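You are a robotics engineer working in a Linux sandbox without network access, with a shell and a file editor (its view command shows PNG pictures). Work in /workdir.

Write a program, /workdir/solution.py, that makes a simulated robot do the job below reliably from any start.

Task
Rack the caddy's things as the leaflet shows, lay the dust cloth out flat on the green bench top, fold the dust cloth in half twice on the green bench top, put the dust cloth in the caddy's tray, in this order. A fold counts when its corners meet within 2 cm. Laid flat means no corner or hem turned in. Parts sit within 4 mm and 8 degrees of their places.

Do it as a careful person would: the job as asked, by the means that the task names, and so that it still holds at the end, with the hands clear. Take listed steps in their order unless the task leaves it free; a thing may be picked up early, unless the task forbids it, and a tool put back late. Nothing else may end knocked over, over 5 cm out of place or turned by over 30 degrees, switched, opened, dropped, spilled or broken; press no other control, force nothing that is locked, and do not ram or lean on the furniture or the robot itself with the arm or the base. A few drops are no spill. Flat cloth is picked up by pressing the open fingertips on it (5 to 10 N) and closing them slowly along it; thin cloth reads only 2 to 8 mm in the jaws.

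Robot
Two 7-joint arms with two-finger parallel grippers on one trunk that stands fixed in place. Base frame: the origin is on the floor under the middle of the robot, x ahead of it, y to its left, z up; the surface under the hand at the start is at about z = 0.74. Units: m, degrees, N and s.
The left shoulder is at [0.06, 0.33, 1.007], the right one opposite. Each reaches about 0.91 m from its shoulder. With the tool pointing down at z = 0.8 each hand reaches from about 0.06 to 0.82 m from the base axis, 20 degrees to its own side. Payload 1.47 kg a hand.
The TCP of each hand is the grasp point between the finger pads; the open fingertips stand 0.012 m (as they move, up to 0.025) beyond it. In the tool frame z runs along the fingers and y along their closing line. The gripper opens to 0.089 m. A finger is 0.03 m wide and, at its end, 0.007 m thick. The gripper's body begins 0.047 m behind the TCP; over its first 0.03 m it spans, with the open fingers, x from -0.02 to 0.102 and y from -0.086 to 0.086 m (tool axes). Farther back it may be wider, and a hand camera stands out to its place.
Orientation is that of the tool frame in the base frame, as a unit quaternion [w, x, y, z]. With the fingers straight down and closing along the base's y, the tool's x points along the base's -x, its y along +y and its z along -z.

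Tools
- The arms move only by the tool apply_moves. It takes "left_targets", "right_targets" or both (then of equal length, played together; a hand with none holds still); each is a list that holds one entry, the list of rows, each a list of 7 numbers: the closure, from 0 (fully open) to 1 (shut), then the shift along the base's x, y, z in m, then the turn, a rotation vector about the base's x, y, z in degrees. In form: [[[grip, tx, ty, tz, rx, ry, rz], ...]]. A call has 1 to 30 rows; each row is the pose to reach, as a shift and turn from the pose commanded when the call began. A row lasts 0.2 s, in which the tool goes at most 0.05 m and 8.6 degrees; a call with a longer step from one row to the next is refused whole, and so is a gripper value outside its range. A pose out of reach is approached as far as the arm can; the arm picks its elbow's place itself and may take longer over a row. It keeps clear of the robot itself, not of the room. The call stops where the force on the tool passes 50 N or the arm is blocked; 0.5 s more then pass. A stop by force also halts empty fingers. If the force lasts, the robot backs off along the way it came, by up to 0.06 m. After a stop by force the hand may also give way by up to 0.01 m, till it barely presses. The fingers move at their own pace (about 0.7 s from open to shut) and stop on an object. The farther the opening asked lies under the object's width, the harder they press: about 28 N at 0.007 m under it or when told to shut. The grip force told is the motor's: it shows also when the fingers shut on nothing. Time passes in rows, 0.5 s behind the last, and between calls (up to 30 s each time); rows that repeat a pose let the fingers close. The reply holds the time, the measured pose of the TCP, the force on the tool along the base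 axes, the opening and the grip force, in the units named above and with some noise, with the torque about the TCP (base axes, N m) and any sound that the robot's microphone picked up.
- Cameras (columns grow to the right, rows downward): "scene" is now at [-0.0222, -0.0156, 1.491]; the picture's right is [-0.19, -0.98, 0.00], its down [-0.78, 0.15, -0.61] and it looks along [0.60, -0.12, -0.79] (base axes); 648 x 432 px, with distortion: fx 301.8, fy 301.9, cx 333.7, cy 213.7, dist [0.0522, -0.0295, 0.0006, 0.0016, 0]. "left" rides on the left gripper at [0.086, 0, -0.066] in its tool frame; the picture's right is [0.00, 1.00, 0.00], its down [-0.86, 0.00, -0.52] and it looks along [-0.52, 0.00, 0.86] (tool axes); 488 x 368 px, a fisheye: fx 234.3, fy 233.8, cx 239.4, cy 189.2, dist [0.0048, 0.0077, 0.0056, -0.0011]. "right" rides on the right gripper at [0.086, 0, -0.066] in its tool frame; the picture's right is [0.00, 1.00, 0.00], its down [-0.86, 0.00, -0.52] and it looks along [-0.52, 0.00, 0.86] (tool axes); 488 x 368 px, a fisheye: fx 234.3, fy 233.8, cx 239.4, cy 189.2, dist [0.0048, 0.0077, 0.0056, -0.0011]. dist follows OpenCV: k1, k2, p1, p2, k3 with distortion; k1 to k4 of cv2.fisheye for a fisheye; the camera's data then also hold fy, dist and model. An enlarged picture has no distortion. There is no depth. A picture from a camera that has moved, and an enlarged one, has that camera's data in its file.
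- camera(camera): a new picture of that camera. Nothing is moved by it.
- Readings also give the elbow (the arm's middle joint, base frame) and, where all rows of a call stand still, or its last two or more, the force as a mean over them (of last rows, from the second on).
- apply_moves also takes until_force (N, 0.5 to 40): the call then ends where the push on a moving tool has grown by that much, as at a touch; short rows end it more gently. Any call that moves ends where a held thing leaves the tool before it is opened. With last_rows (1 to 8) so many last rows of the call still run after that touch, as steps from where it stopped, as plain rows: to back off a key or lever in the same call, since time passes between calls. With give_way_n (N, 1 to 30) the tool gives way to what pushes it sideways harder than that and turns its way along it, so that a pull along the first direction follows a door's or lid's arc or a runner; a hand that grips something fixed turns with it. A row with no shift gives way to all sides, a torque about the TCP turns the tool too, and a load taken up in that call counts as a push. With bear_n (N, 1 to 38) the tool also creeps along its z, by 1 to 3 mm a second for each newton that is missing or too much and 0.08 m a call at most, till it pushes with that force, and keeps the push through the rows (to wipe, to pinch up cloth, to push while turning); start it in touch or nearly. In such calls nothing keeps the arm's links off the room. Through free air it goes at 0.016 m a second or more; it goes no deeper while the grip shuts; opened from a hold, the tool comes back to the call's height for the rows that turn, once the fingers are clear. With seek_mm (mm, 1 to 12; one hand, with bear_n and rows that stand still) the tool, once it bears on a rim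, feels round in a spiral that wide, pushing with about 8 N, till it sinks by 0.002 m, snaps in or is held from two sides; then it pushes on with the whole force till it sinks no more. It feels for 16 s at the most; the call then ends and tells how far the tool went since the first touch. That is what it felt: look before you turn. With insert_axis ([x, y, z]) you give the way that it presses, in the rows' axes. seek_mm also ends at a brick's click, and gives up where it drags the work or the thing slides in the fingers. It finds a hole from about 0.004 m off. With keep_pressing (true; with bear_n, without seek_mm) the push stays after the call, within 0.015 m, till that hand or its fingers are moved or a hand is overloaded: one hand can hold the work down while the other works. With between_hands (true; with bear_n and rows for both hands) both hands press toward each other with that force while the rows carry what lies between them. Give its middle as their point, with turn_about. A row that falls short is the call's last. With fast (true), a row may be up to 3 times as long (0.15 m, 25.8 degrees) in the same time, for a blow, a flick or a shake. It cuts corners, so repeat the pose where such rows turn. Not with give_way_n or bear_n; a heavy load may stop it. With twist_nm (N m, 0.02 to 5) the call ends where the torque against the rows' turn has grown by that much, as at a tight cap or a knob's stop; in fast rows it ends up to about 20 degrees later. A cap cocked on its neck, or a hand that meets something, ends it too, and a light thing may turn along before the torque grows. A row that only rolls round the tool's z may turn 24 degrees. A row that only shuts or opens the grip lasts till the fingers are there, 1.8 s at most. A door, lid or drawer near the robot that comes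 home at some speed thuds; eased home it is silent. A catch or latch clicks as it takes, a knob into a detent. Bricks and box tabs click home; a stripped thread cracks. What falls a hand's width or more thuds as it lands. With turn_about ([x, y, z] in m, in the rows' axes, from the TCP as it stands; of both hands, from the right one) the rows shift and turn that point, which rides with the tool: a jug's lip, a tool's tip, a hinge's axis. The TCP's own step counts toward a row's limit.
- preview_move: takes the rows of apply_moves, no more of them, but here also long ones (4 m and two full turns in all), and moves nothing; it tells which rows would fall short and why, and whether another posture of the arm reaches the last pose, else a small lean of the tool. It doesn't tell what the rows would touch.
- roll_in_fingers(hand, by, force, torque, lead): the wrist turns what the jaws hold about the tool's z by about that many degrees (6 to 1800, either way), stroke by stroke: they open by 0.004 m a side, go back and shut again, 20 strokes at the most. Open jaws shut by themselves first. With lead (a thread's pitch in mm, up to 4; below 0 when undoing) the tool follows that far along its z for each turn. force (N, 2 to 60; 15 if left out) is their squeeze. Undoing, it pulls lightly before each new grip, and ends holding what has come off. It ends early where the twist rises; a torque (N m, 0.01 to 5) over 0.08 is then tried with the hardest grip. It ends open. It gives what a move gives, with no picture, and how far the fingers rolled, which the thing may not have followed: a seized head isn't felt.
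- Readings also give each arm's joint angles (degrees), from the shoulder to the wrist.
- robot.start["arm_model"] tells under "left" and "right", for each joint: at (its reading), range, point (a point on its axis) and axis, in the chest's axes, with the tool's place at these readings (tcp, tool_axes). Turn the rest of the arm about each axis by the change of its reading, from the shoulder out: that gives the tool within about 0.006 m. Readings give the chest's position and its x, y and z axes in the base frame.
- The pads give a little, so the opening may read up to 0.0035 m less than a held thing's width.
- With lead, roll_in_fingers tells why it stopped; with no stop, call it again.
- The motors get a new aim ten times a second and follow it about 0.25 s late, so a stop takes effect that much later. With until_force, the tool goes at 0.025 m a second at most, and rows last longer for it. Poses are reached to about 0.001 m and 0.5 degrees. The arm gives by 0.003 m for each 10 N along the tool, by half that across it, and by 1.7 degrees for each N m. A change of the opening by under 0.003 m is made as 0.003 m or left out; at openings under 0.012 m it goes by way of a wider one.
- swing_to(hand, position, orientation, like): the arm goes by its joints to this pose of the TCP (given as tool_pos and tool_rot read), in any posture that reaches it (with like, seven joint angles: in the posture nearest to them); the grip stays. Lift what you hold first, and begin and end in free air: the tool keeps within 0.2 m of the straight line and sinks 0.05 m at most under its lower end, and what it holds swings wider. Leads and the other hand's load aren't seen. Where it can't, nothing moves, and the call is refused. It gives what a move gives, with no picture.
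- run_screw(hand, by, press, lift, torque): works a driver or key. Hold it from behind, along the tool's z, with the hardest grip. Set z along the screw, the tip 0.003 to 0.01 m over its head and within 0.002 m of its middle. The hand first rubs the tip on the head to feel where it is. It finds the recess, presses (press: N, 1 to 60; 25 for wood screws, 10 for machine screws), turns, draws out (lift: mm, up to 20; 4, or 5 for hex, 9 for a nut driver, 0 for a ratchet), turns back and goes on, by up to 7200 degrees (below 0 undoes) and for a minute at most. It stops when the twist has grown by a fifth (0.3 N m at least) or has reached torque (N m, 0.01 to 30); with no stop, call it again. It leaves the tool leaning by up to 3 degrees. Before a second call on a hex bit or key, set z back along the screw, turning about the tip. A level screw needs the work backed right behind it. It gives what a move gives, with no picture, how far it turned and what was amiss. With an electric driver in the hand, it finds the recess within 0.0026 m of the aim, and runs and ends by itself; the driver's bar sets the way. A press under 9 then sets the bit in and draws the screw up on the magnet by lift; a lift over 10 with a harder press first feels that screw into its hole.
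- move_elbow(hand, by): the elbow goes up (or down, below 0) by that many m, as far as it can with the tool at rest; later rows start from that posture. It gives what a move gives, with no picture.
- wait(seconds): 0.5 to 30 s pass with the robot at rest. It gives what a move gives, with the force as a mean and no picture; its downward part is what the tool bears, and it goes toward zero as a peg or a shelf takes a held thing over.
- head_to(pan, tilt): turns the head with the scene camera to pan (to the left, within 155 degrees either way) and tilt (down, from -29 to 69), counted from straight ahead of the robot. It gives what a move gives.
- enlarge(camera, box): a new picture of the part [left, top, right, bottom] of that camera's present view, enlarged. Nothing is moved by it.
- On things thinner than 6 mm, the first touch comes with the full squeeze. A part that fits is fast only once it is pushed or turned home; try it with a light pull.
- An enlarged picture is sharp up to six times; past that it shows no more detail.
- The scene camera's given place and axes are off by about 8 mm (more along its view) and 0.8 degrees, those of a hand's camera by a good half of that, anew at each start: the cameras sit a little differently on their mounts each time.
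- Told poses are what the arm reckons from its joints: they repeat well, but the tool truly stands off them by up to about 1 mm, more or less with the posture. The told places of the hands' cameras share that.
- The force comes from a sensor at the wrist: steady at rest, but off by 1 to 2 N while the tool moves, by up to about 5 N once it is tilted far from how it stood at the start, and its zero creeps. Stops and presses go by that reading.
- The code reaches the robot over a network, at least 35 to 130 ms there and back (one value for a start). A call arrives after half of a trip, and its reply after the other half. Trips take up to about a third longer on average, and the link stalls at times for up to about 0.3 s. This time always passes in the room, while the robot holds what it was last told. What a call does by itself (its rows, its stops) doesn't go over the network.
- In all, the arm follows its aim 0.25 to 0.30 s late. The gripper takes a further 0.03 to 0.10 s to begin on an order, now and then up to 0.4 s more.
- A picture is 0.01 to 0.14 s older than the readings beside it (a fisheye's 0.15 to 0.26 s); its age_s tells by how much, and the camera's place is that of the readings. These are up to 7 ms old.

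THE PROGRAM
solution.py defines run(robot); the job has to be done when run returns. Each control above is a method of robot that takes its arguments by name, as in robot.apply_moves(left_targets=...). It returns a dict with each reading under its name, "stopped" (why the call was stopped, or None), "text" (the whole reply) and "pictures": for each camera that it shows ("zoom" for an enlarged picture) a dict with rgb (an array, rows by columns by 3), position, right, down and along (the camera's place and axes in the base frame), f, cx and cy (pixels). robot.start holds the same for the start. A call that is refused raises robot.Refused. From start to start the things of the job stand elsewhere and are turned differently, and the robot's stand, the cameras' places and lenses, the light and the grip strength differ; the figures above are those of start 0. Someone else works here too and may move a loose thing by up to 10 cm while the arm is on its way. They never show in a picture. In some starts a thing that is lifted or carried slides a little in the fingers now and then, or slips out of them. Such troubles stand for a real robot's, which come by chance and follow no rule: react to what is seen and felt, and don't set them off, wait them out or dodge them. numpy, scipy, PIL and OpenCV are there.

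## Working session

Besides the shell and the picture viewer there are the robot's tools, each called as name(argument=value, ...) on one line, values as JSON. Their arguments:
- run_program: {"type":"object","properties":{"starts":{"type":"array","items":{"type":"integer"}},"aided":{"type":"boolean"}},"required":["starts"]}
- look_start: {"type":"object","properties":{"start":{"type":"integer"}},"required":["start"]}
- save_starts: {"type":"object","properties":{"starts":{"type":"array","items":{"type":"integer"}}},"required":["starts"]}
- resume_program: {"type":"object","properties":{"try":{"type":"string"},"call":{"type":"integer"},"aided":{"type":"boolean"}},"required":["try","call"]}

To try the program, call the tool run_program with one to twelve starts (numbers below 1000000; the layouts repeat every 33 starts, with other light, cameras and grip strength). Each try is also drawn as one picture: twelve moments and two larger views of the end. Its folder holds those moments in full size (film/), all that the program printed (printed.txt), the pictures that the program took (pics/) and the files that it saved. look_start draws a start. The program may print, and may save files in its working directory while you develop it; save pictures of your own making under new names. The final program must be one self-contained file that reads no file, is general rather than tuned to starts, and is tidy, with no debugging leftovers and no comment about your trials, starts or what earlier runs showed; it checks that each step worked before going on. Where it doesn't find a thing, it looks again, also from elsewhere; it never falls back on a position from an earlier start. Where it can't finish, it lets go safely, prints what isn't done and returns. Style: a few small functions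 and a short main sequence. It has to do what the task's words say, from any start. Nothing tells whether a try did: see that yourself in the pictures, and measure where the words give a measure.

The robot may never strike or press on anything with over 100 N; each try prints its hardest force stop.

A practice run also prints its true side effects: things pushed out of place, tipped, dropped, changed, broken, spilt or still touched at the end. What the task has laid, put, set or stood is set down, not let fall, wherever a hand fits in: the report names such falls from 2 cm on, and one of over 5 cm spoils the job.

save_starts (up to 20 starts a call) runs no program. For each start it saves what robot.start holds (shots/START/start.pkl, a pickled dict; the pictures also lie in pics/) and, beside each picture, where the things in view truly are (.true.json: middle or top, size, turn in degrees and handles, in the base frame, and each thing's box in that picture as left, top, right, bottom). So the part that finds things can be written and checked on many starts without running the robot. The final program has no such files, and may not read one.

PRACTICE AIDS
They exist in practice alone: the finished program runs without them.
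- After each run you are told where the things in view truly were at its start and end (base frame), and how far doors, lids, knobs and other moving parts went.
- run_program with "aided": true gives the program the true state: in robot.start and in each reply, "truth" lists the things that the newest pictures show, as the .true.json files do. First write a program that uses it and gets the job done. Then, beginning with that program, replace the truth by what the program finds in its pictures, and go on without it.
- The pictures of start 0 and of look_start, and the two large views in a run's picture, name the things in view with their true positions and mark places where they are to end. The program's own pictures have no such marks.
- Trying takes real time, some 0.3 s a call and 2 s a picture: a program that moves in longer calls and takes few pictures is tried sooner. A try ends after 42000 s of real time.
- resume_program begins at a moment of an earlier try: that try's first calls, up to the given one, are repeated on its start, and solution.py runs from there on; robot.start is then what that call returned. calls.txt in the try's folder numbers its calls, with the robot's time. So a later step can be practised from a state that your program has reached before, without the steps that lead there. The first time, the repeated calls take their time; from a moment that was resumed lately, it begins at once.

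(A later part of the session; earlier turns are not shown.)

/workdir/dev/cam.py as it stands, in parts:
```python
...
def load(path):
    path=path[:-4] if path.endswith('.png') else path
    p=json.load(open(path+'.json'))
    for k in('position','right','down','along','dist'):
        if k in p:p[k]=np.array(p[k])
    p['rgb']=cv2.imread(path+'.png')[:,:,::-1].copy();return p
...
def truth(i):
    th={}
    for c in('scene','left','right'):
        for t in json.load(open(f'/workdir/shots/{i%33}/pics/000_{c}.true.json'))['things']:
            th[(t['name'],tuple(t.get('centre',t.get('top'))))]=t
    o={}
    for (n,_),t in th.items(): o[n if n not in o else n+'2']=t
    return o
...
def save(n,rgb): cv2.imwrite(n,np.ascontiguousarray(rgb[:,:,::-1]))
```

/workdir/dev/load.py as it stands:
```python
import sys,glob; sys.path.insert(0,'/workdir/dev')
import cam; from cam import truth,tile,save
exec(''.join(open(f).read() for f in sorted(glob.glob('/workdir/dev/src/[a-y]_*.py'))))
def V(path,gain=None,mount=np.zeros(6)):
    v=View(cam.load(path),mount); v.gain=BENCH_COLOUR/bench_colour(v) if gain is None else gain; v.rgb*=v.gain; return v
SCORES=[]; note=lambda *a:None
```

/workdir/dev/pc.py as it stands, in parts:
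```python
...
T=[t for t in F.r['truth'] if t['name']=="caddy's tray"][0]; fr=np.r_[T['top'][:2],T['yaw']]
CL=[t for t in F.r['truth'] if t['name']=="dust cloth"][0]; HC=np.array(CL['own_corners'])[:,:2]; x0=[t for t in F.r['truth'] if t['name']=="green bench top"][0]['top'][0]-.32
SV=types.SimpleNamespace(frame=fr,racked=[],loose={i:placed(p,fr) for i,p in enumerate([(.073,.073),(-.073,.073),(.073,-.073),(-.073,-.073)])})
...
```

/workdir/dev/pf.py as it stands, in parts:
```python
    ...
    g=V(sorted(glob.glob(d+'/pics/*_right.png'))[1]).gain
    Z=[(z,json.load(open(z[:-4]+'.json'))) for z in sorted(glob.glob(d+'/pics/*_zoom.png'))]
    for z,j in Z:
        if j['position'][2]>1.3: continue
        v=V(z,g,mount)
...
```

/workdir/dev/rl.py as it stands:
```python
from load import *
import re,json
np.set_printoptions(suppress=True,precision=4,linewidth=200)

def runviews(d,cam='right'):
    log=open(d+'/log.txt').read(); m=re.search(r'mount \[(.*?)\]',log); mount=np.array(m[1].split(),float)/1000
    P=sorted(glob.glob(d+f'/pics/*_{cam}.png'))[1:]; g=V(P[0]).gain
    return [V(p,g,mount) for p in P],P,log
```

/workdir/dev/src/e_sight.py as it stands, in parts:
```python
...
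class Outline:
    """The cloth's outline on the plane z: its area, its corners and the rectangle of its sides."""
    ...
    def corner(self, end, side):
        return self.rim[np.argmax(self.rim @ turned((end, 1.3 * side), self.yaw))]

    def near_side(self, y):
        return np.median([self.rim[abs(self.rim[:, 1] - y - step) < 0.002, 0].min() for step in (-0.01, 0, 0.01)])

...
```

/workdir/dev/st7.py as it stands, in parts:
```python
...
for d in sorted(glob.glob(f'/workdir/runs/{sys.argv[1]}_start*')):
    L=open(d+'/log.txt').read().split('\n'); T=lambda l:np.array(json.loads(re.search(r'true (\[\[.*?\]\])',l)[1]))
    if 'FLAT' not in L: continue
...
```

View /tmp/a.png

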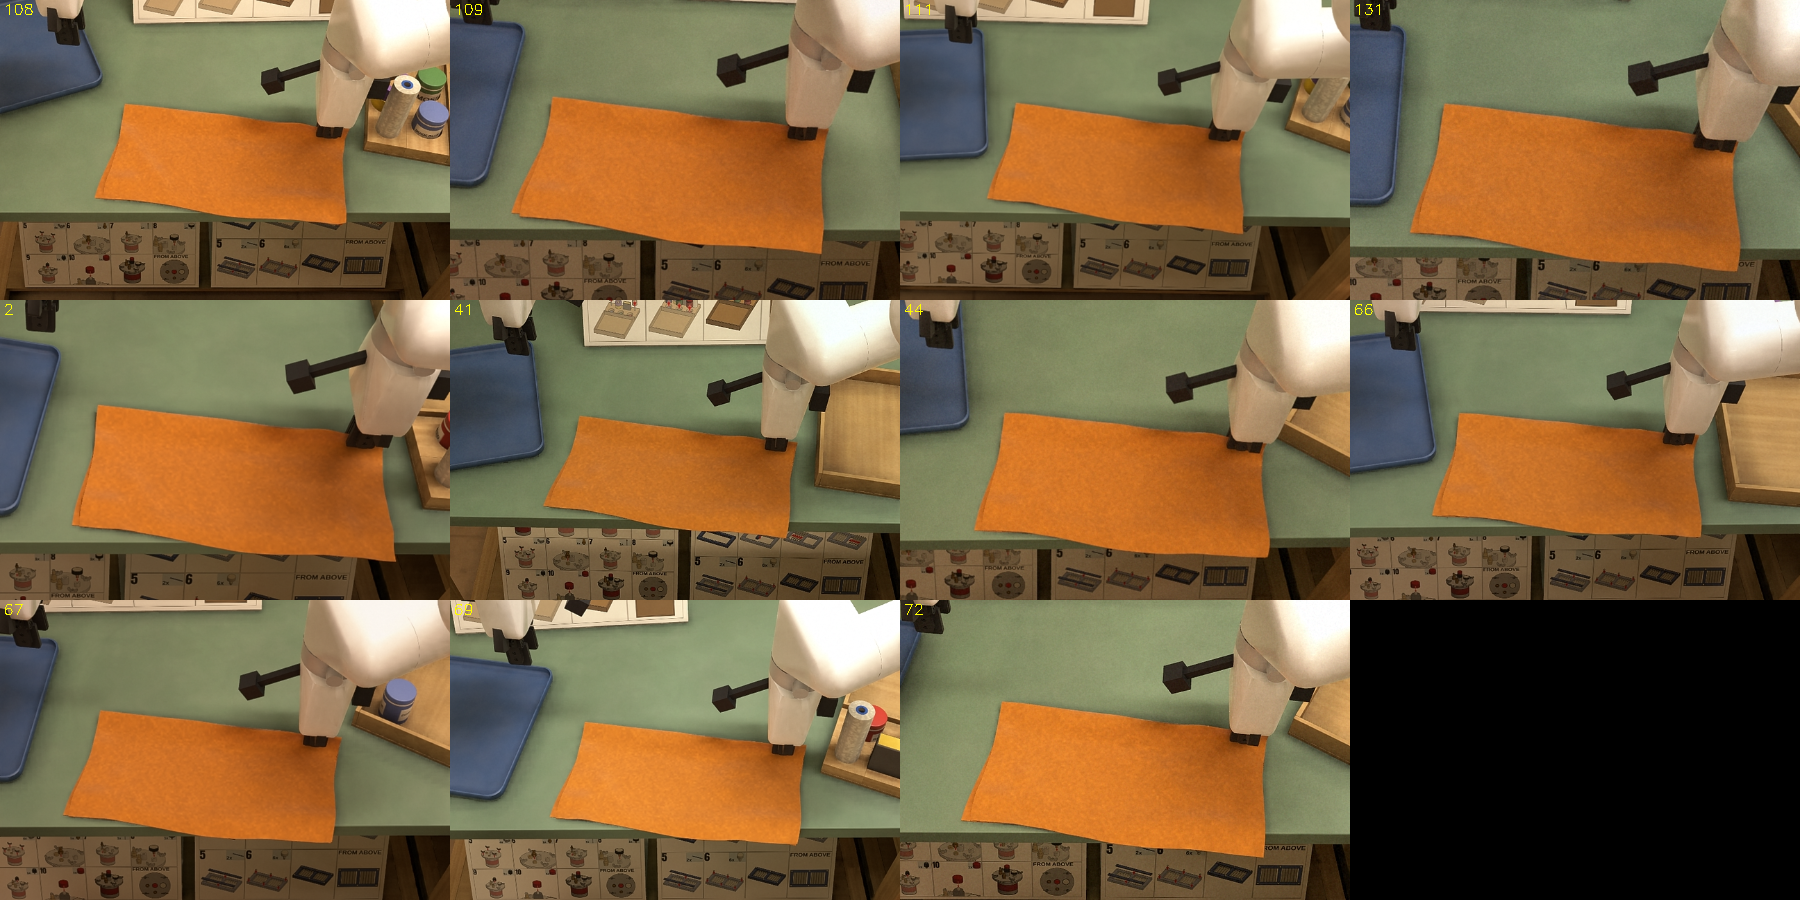

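```bash
cd /workdir/runs; for n in sleeve sponge; do echo $n; for d in 02[457]_start*; do echo -n "${d#*start}:"; grep -A2 "^take $n" $d/log.txt | grep "^gripped" | awk '{printf "%s/%s ", substr($(NF-1),4), substr($NF,2)}'; done; echo; done; sed -n 56,66p 027_start72/log.txt | cut -c1-200; grep -n "^take\|^gripped" 027_start72/log.txt | sed -n 11,14p | cut -c1-160
```

```text
sleeve
14:028/3.1 028/2.8 18:0281/3.5 0232/13.4 0284/4.0 20:0284/3.9 0284/4.4 29:0288/3.2 028/4.7 0288/4.5 38:0284/4.1 0284/3.7 44:0289/4.0 0289/4.4 47:0284/4.4 0288/4.2 5:0279/4.4 0279/4.5 50:0288/4.1 0281/5.2 59:0281/4.5 0287/3.6 63:0283/3.8 0289/4.0 7:0288/3.7 0288/4.4 14:028/3.0 028/3.5 16:0288/4.5 0284/4.1 26:0287/3.4 0287/3.9 29:0288/3.9 0288/4.8 38:0284/3.7 0288/3.8 40:0284/3.0 028/2.9 44:0289/4.3 0289/4.3 5:0284/3.6 0279/4.4 55:0284/3.5 0284/3.4 59:0281/4.0 0281/4.1 65:0285/3.6 0285/3.9 7:0288/4.1 0288/4.4 108:0288/3.9 0288/4.3 109:0279/3.5 0279/3.3 111:0288/3.4 0285/4.0 131:0279/3.1 0279/3.6 2:0287/4.3 0287/4.0 41:0283/3.7 0281/4.2 44:0289/4.0 0289/3.6 66:0284/4.3 0281/5.4 67:0285/3.7 028/3.0 69:028/3.9 028/4.3 70:0284/3.2 0284/3.5 72:026/0.1 0231/16.8 0283/3.8 0283/5.2 
sponge
14:0188/16.1 18:0188/14.2 20:0184/16.5 29:0179/15.6 38:0188/14.5 44:0179/15.6 47:0188/17.3 5:0185/12.8 50:0184/15.5 59:0188/15.7 63:0184/12.6 7:0192/13.7 14:0188/16.1 16:0188/13.9 26:0188/14.1 29:0179/14.9 38:0188/13.5 40:0184/13.5 44:0179/15.7 5:0185/13.6 55:0185/13.1 59:0185/16.3 0185/16.5 65:0186/13.9 7:0192/13.9 108:0183/14.0 109:0187/16.0 111:0189/13.7 131:0187/17.2 2:0197/12.8 41:0189/17.0 44:0179/15.7 66:018/16.3 67:0185/15.7 69:0185/16.2 70:018/15.5 72:0179/17.2 
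gripped t=137.5 r:[0.578, -0.4602, 0.8316] [55.0, 0.0, 0.0] F[0.4, 0.1, 1.0] T[-0.04, 0.0, -0.01] w0.0231 g16.8 
caddy [   0.5166   -0.4208 -123.489 ] 0.8516
survey t 140.7 racked 3 loose 5 sl:0.85/1.0 pu:0.85/1.0 sp:0.75/1.0 sl?:0.82/1.0 sl?:0.74/1.0 bl?:0.84/1.0 gr?:0.81/1.0 re?:0.78/1.0
  cerr [0.6 0.2] 0.5 items bl(73,-71) gr(-74,-75) pu(-38,203) re(-74,72) ro(-2,74) ro(71,75) sa(29,203) ye(-38,203)
take sleeve room 0.0353 yaw 178.495
  truth sleeve off [-0.9 -0. ] top 0.846 tip 0.8891 tilt 0 yaw -123.0
gripped t=147.5 r:[0.5773, -0.4614, 0.8319] [55.0, 0.0, 0.0] F[0.5, 0.3, 1.4] T[-0.06, -0.03, -0.02] w0.0283 g3.8 
put sleeve room 0.03 yaw -180.0
carried t=154.0 r:[0.6364, -0.6063, 0.9126] [56.0, -0.0, -0.0] F[0.0, 0.6, -0.6] T[-0.08, -0.01, -0.01] w0.0283 g3.8 
caddy [   0.5144   -0.4209 -123.1216] 0.6942
held None (x) [-1.0288  0.6639]
60:take sleeve room 0.0353 yaw 178.495
62:gripped t=147.5 r:[0.5773, -0.4614, 0.8319] [55.0, 0.0, 0.0] F[0.5, 0.3, 1.4] T[-0.06, -0.03, -0.02] w0.0283 g3.8 
72:take sleeve room 0.036 yaw 178.4789
74:gripped t=171.7 r:[0.5375, -0.5222, 0.8322] [55.0, 0.0, 0.0] F[0.7, 0.1, 2.0] T[-0.06, -0.01, 0.0] w0.0283 g5.2 
```

```bash
cd /workdir/dev; cat > l.py <<'E'
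from rl import *
print({truth(i)['green bench top'].get('yaw') for i in range(33)})
R=[]
for d in sorted(glob.glob('/workdir/runs/02[57]_start*')):
    L=open(d+'/log.txt').read().split('\n')
    try:
        i=next(i for i,l in enumerate(L) if l.startswith('strip')); k=L.index('FOLD2')
    except: continue
    g=lambda l:np.array(json.loads(re.search(r'true (\[\[.*?\]\])',l)[1]))
    S=g(L[i+1]); F=g(next(l for l in L[k::-1] if re.match(r'   ?true',l)))
    m=re.search(r'zone (\S+) (\S+) true (\S+)','\n'.join(L)); e,y,x0=map(float,m.groups())
    Z=[(z,json.load(open(z[:-4]+'.json'))) for z in sorted(glob.glob(d+'/pics/*_zoom.png'))]
    z=[z for z,j in Z if j['position'][2]>1.3][0]
    v=V(z,V(sorted(glob.glob(d+'/pics/*_scene.png'))[1]).gain)
    o=Outline(v,(e+.1,y),.743)
    ys=o.centre[1]+np.array([.14,.1,.05,0,-.05,-.1,-.14])
    hem=np.array([o.near_side(t) for t in ys])
    c1,c2=o.corner(-1,1),o.corner(-1,-1)
    print(d[14:].ljust(13),'S',S[:,0],S[2:,2],'F21',(F[2]-F[1])[:2],'F32',(F[3]-F[2])[:2],'F01',(F[0]-F[1])[:2],'see',((np.r_[c1[0],hem,c2[0]]-c1[0])*1000).round().astype(int),'yaw',round(o.yaw,1),(o.size*1000).round())
    R.append([*S[:,0],*(F[2]-F[1])[:2],(c2[0]-c1[0])*1000,(hem[-1]-hem[0])*1000,int(d[14:17])])
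R=np.array(R); np.save('/tmp/R.npy',R)
for run in (25,27):
  r=R[R[:,-1]==run]
  for n,x in (('none',0*r[:,0]),('true21',r[:,2]-r[:,1]),('true30',r[:,3]-r[:,0]),('seen corners',r[:,6]),('seen hem',r[:,7])):
    print(run,n,np.std(r[:,4]-x).round(1),np.std(x).round(1))
E
./py l.py
```

```text
{-90.0}
025_start14   S [ 12  10 -31 -30] [-7 -9] F21 [-8  3] F32 [9 3] F01 [3 9] see [  0  -5 -12 -57 -56 -37 -39 -44 -70] yaw -8.7 [171. 332.]
025_start16   S [ 15  13 -30 -29] [-4 -6] F21 [-9 12] F32 [13  3] F01 [ 2 12] see [  0 -10 -18 -32 -37 -41 -46  11 -49] yaw -8.4 [177. 245.]
025_start26   S [ 10   8 -29 -22] [-5 -4] F21 [-4 -3] F32 [15  5] F01 [1 9] see [   0   -5  -12 -100  -33  -35  -38  -42  -41] yaw -7.4 [179. 273.]
025_start29   S [ 16  14 -23 -23] [ 0 -2] F21 [2 3] F32 [4 2] F01 [2 9] see [  0  -5  -9 -21 -73 -38 -39 -42 -42] yaw -8.8 [174. 252.]
025_start38   S [ 13  10 -28 -27] [-4 -5] F21 [-6  4] F32 [ 6 -1] F01 [ 3 11] see [  0  -8 -14 -25 -33 -36 -40 -43 -44] yaw -8.3 [176. 263.]
025_start40   S [ 16  12 -32 -29] [ -3 -10] F21 [-5 -2] F32 [5 7] F01 [3 8] see [  0  -7 -15 -29 -41 -46 -50 -56 -56] yaw -10.0 [178. 290.]
025_start44   S [  8   7 -30 -29] [-6 -8] F21 [0 4] F32 [9 4] F01 [0 8] see [  0  -4  -9 -21 -31 -34 -36 -87 -87] yaw -11.0 [171. 330.]
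025_start5    S [ 15  10 -31 -29] [-7 -9] F21 [-2  6] F32 [6 3] F01 [ 5 12] see [  0 -10 -19 -31 -40 -43 -48 -52 -51] yaw -8.4 [176. 268.]
025_start55   S [ 16  13 -29 -29] [-4 -8] F21 [-4  3] F32 [8 4] F01 [ 2 11] see [  0  -6 -14 -26 -35 -37 -41 -47 -46] yaw -7.5 [180. 342.]
025_start59   S [ 15  12 -25 -23] [-5 -5] F21 [-3  0] F32 [11  7] F01 [ 3 13] see [ 0 -1 -1 -1 -1 -1  0 -1 -1] yaw 0.0 [254. 291.]
025_start65   S [ 14  13 -28 -27] [-2 -5] F21 [101   0] F32 [-71 -89] F01 [-1 11] see [  0  -4 -11 -23 -31 -35 -38 -43 -44] yaw -7.7 [176. 339.]
025_start7    S [  2  18 -30 -32] [-5 -9] F21 [-11   0] F32 [5 3] F01 [-15   3] see [  0 -12 -17 -11 -17 -17 -17 -17 -15] yaw -6.7 [229. 239.]
027_start108  S [ 18  15 -21 -23] [ 1 -2] F21 [-4 -4] F32 [4 1] F01 [ 3 13] see [ 0  6 -2 -2 -2 -2 -2 -2 -1] yaw -0.1 [266. 316.]
027_start109  S [ 15   9 -32 -29] [-6 -9] F21 [-7  0] F32 [9 2] F01 [ 5 10] see [   0  -10  -18 -107  -41  -44  -48  -53  -54] yaw -9.8 [180. 280.]
027_start111  S [ 16  14 -30 -29] [-3 -7] F21 [-7  4] F32 [ 6 -1] F01 [2 8] see [  0  -6 -14 -28 -37 -43 -48 -55 -54] yaw -9.5 [176. 335.]
027_start131  S [ 11  10 -29 -28] [-4 -6] F21 [-3 -2] F32 [ 9 10] F01 [1 9] see [  0  -5 -12 -25 -35 -37 -41 -46 -46] yaw -8.4 [178. 288.]
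027_start2    S [ 16  13 -27 -24] [-2 -5] F21 [-9 -5] F32 [11  0] F01 [3 7] see [  0  -7 -15 -28 -37 -37 -89 -89 -89] yaw -7.9 [176. 311.]
027_start41   S [ 14  12 -29 -28] [-4 -6] F21 [-9 -1] F32 [5 1] F01 [ 3 10] see [   0   -2   -7  -17  -32 -137  -42  -46  -52] yaw -11.1 [179. 250.]
027_start44   S [  7   7 -27 -27] [-3 -5] F21 [0 3] F32 [9 8] F01 [ 0 10] see [  0  -2  -7 -20 -28 -31 -33 -85 -85] yaw -15.5 [171. 331.]
027_start66   S [ 11  10 -23 -23] [ 0 -2] F21 [5 1] F32 [9 6] F01 [ 1 12] see [  0  -4 -11 -22 -28 -28 -31 -21 -30] yaw -6.9 [179. 244.]
027_start67   S [ 11   8 -26 -26] [-3 -5] F21 [-2  1] F32 [4 6] F01 [3 8] see [  0  -6 -13 -25 -33 -36 -39 -42 -41] yaw -8.6 [180. 264.]
027_start69   S [ 15  12 -27 -28] [-3 -6] F21 [ 1 -2] F32 [ 6 10] F01 [2 9] see [  0  -9 -17 -32 -37 -39 -43 -29 -44] yaw -7.7 [178. 249.]
027_start72   S [ 10   9 -31 -28] [ -6 -10] F21 [-5  1] F32 [ 8 -3] F01 [ 1 11] see [  0  -6 -13 -98 -34 -38 -43 -47 -48] yaw -8.6 [178. 284.]
25 none 29.4 0.0
25 true21 29.4 3.3
25 true30 29.9 4.1
25 seen corners 36.4 21.3
25 seen hem 41.7 25.5
27 none 4.2 0.0
27 true21 2.7 3.4
27 true30 3.4 3.6
27 seen corners 21.9 22.8
27 seen hem 21.3 22.6
```

```bash
cd /workdir/dev; cat st3.py | head -30; ./py st3.py 027 | cut -c1-220
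```

```text
import sys,glob,re,json,numpy as np
for d in sorted(glob.glob(f'/workdir/runs/{sys.argv[1]}_start*')):
    L=open(d+'/log.txt').read().split('\n')
    if 'PUSHED' not in L: continue
    i=L.index('PUSHED'); x0=float([l for l in L if l.startswith('zone')][0].split()[-1])
    out=[d.split('start')[1].rjust(3)]; f=lambda v:'%d,%d,%d'%tuple(np.round(v))
    for l in L[i-3:]:
        m=re.match(r'(hem|laid) t=\S+ r:(\[.*?\]) (\[.*?\]).*? w(\S+) g(\S+)',l)
        if m: H=(np.array(json.loads(m[2]))-[x0,0,.74])*1000; out+=[m[1],'w%.1f'%(float(m[4])*1000)]+([m[3].replace('.0','').replace(' ','')] if m[1]=='laid' else [])
        m=re.search(r'true (\[\[.*?\]\])',l)
        if m and not l.startswith('HOME'):
            C=np.array(json.loads(m[1])); out+=['%d'%max(np.linalg.norm(a-b) for a in C for b in C)]
            if 'hem true' in l: out+=['('+' '.join(f(c-H) for c in C)+')']
    print(*out)
108 18 hem w5.9 21 (-16,35,4 -17,23,12 -20,19,17 -18,23,17) 20 20 laid w4.7 [77,27,-6] 20 17
109 15 hem w5.5 17 (-13,33,-3 -12,25,7 -18,25,12 -9,34,7) 16 15 laid w5.5 [89,28,-0] 18 17
111 9 hem w5.1 18 (-18,32,1 -17,25,12 -22,32,19 -20,27,18) 14 14 laid w4.5 [64,26,-13] 19 9
131 15 hem w6.4 15 (-17,29,11 -17,19,12 -18,24,16 -13,34,12) 14 14 laid w5.3 [18,9,-26] 13 15
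  2 13 hem w5.5 17 (-13,34,1 -13,27,11 -16,35,18 -12,30,15) 13 14 laid w4.9 [-5,-2,-28] 17 11
 41 18 hem w7.6 24 (-11,36,-1 -11,27,8 -15,38,13 -17,22,18) 22 22 laid w6.9 [80,28,-5] 23 17
 44 17 hem w6.0 18 (-15,29,11 -15,19,12 -14,27,14 -8,36,10) 19 17 laid w5.2 [53,22,-17] 17 20
 66 18 hem w6.1 16 (-23,31,15 -23,20,18 -20,25,17 -14,33,13) 16 17 laid w5.8 [84,28,-3] 17 19
 67 9 hem w6.5 11 (-12,25,6 -14,16,9 -15,21,13 -13,27,13) 11 10 laid w4.7 [59,25,-14] 11
 69 13 hem w6.0 13 (-17,25,12 -19,16,16 -17,19,16 -15,29,15) 14 14 laid w5.3 [-24,-9,-26] 14 17
 72 15 hem w7.2 15 (-14,30,8 -16,18,12 -20,21,18 -16,17,16) 13 13 laid w5.6 [57,24,-16] 14 14
```

```bash
cd /workdir/dev; cat > l.py <<'E'
import glob,re,numpy as np
n=0
for d in sorted(glob.glob('/workdir/runs/0[12]*_start*')):
    try: L=open(d+'/log.txt').read().split('\n')
    except: continue
    prev=None; ev=[]; pf=None; fr=None
    for l in L:
        if l.startswith(('take','slid','wall')): ev.append(l[:9])
        if l.startswith('caddy ['): fr=np.array(re.findall(r'-?[\d.]+',l)[:3],float)
        if 'cerr' in l:
            it=[(m[0],int(m[1]),int(m[2])) for m in re.findall(r'(\w\w)\((-?\d+),(-?\d+)\)',l)]
            if prev:
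                mv=[a for a in it if any(b[0]==a[0] for b in prev) and min(np.hypot(a[1]-b[1],a[2]-b[2]) for b in prev if b[0]==a[0])>12]
                if len(mv)>sum(e.startswith('take') for e in ev) and not any(e.startswith('slid') for e in ev): print(d[14:],ev,mv)
                if pf is not None and np.hypot(*(fr-pf)[:2])>.012 and not any(e.startswith('slid') for e in ev): print(d[14:],'caddy',ev,(fr-pf).round(3))
            prev=it; ev=[]; pf=fr; n+=1
print(n)
E
./py l.py | tail -20; ls ../runs/027_start70; grep -il "someone\|moved by" ../runs/*/*.txt | head
```

```text
017_start125 ['take purp'] [('pu', 43, 77), ('ro', -43, 95)]
1139
calls.txt
film
film.png
log.txt
pics
printed.txt
solution.py
```

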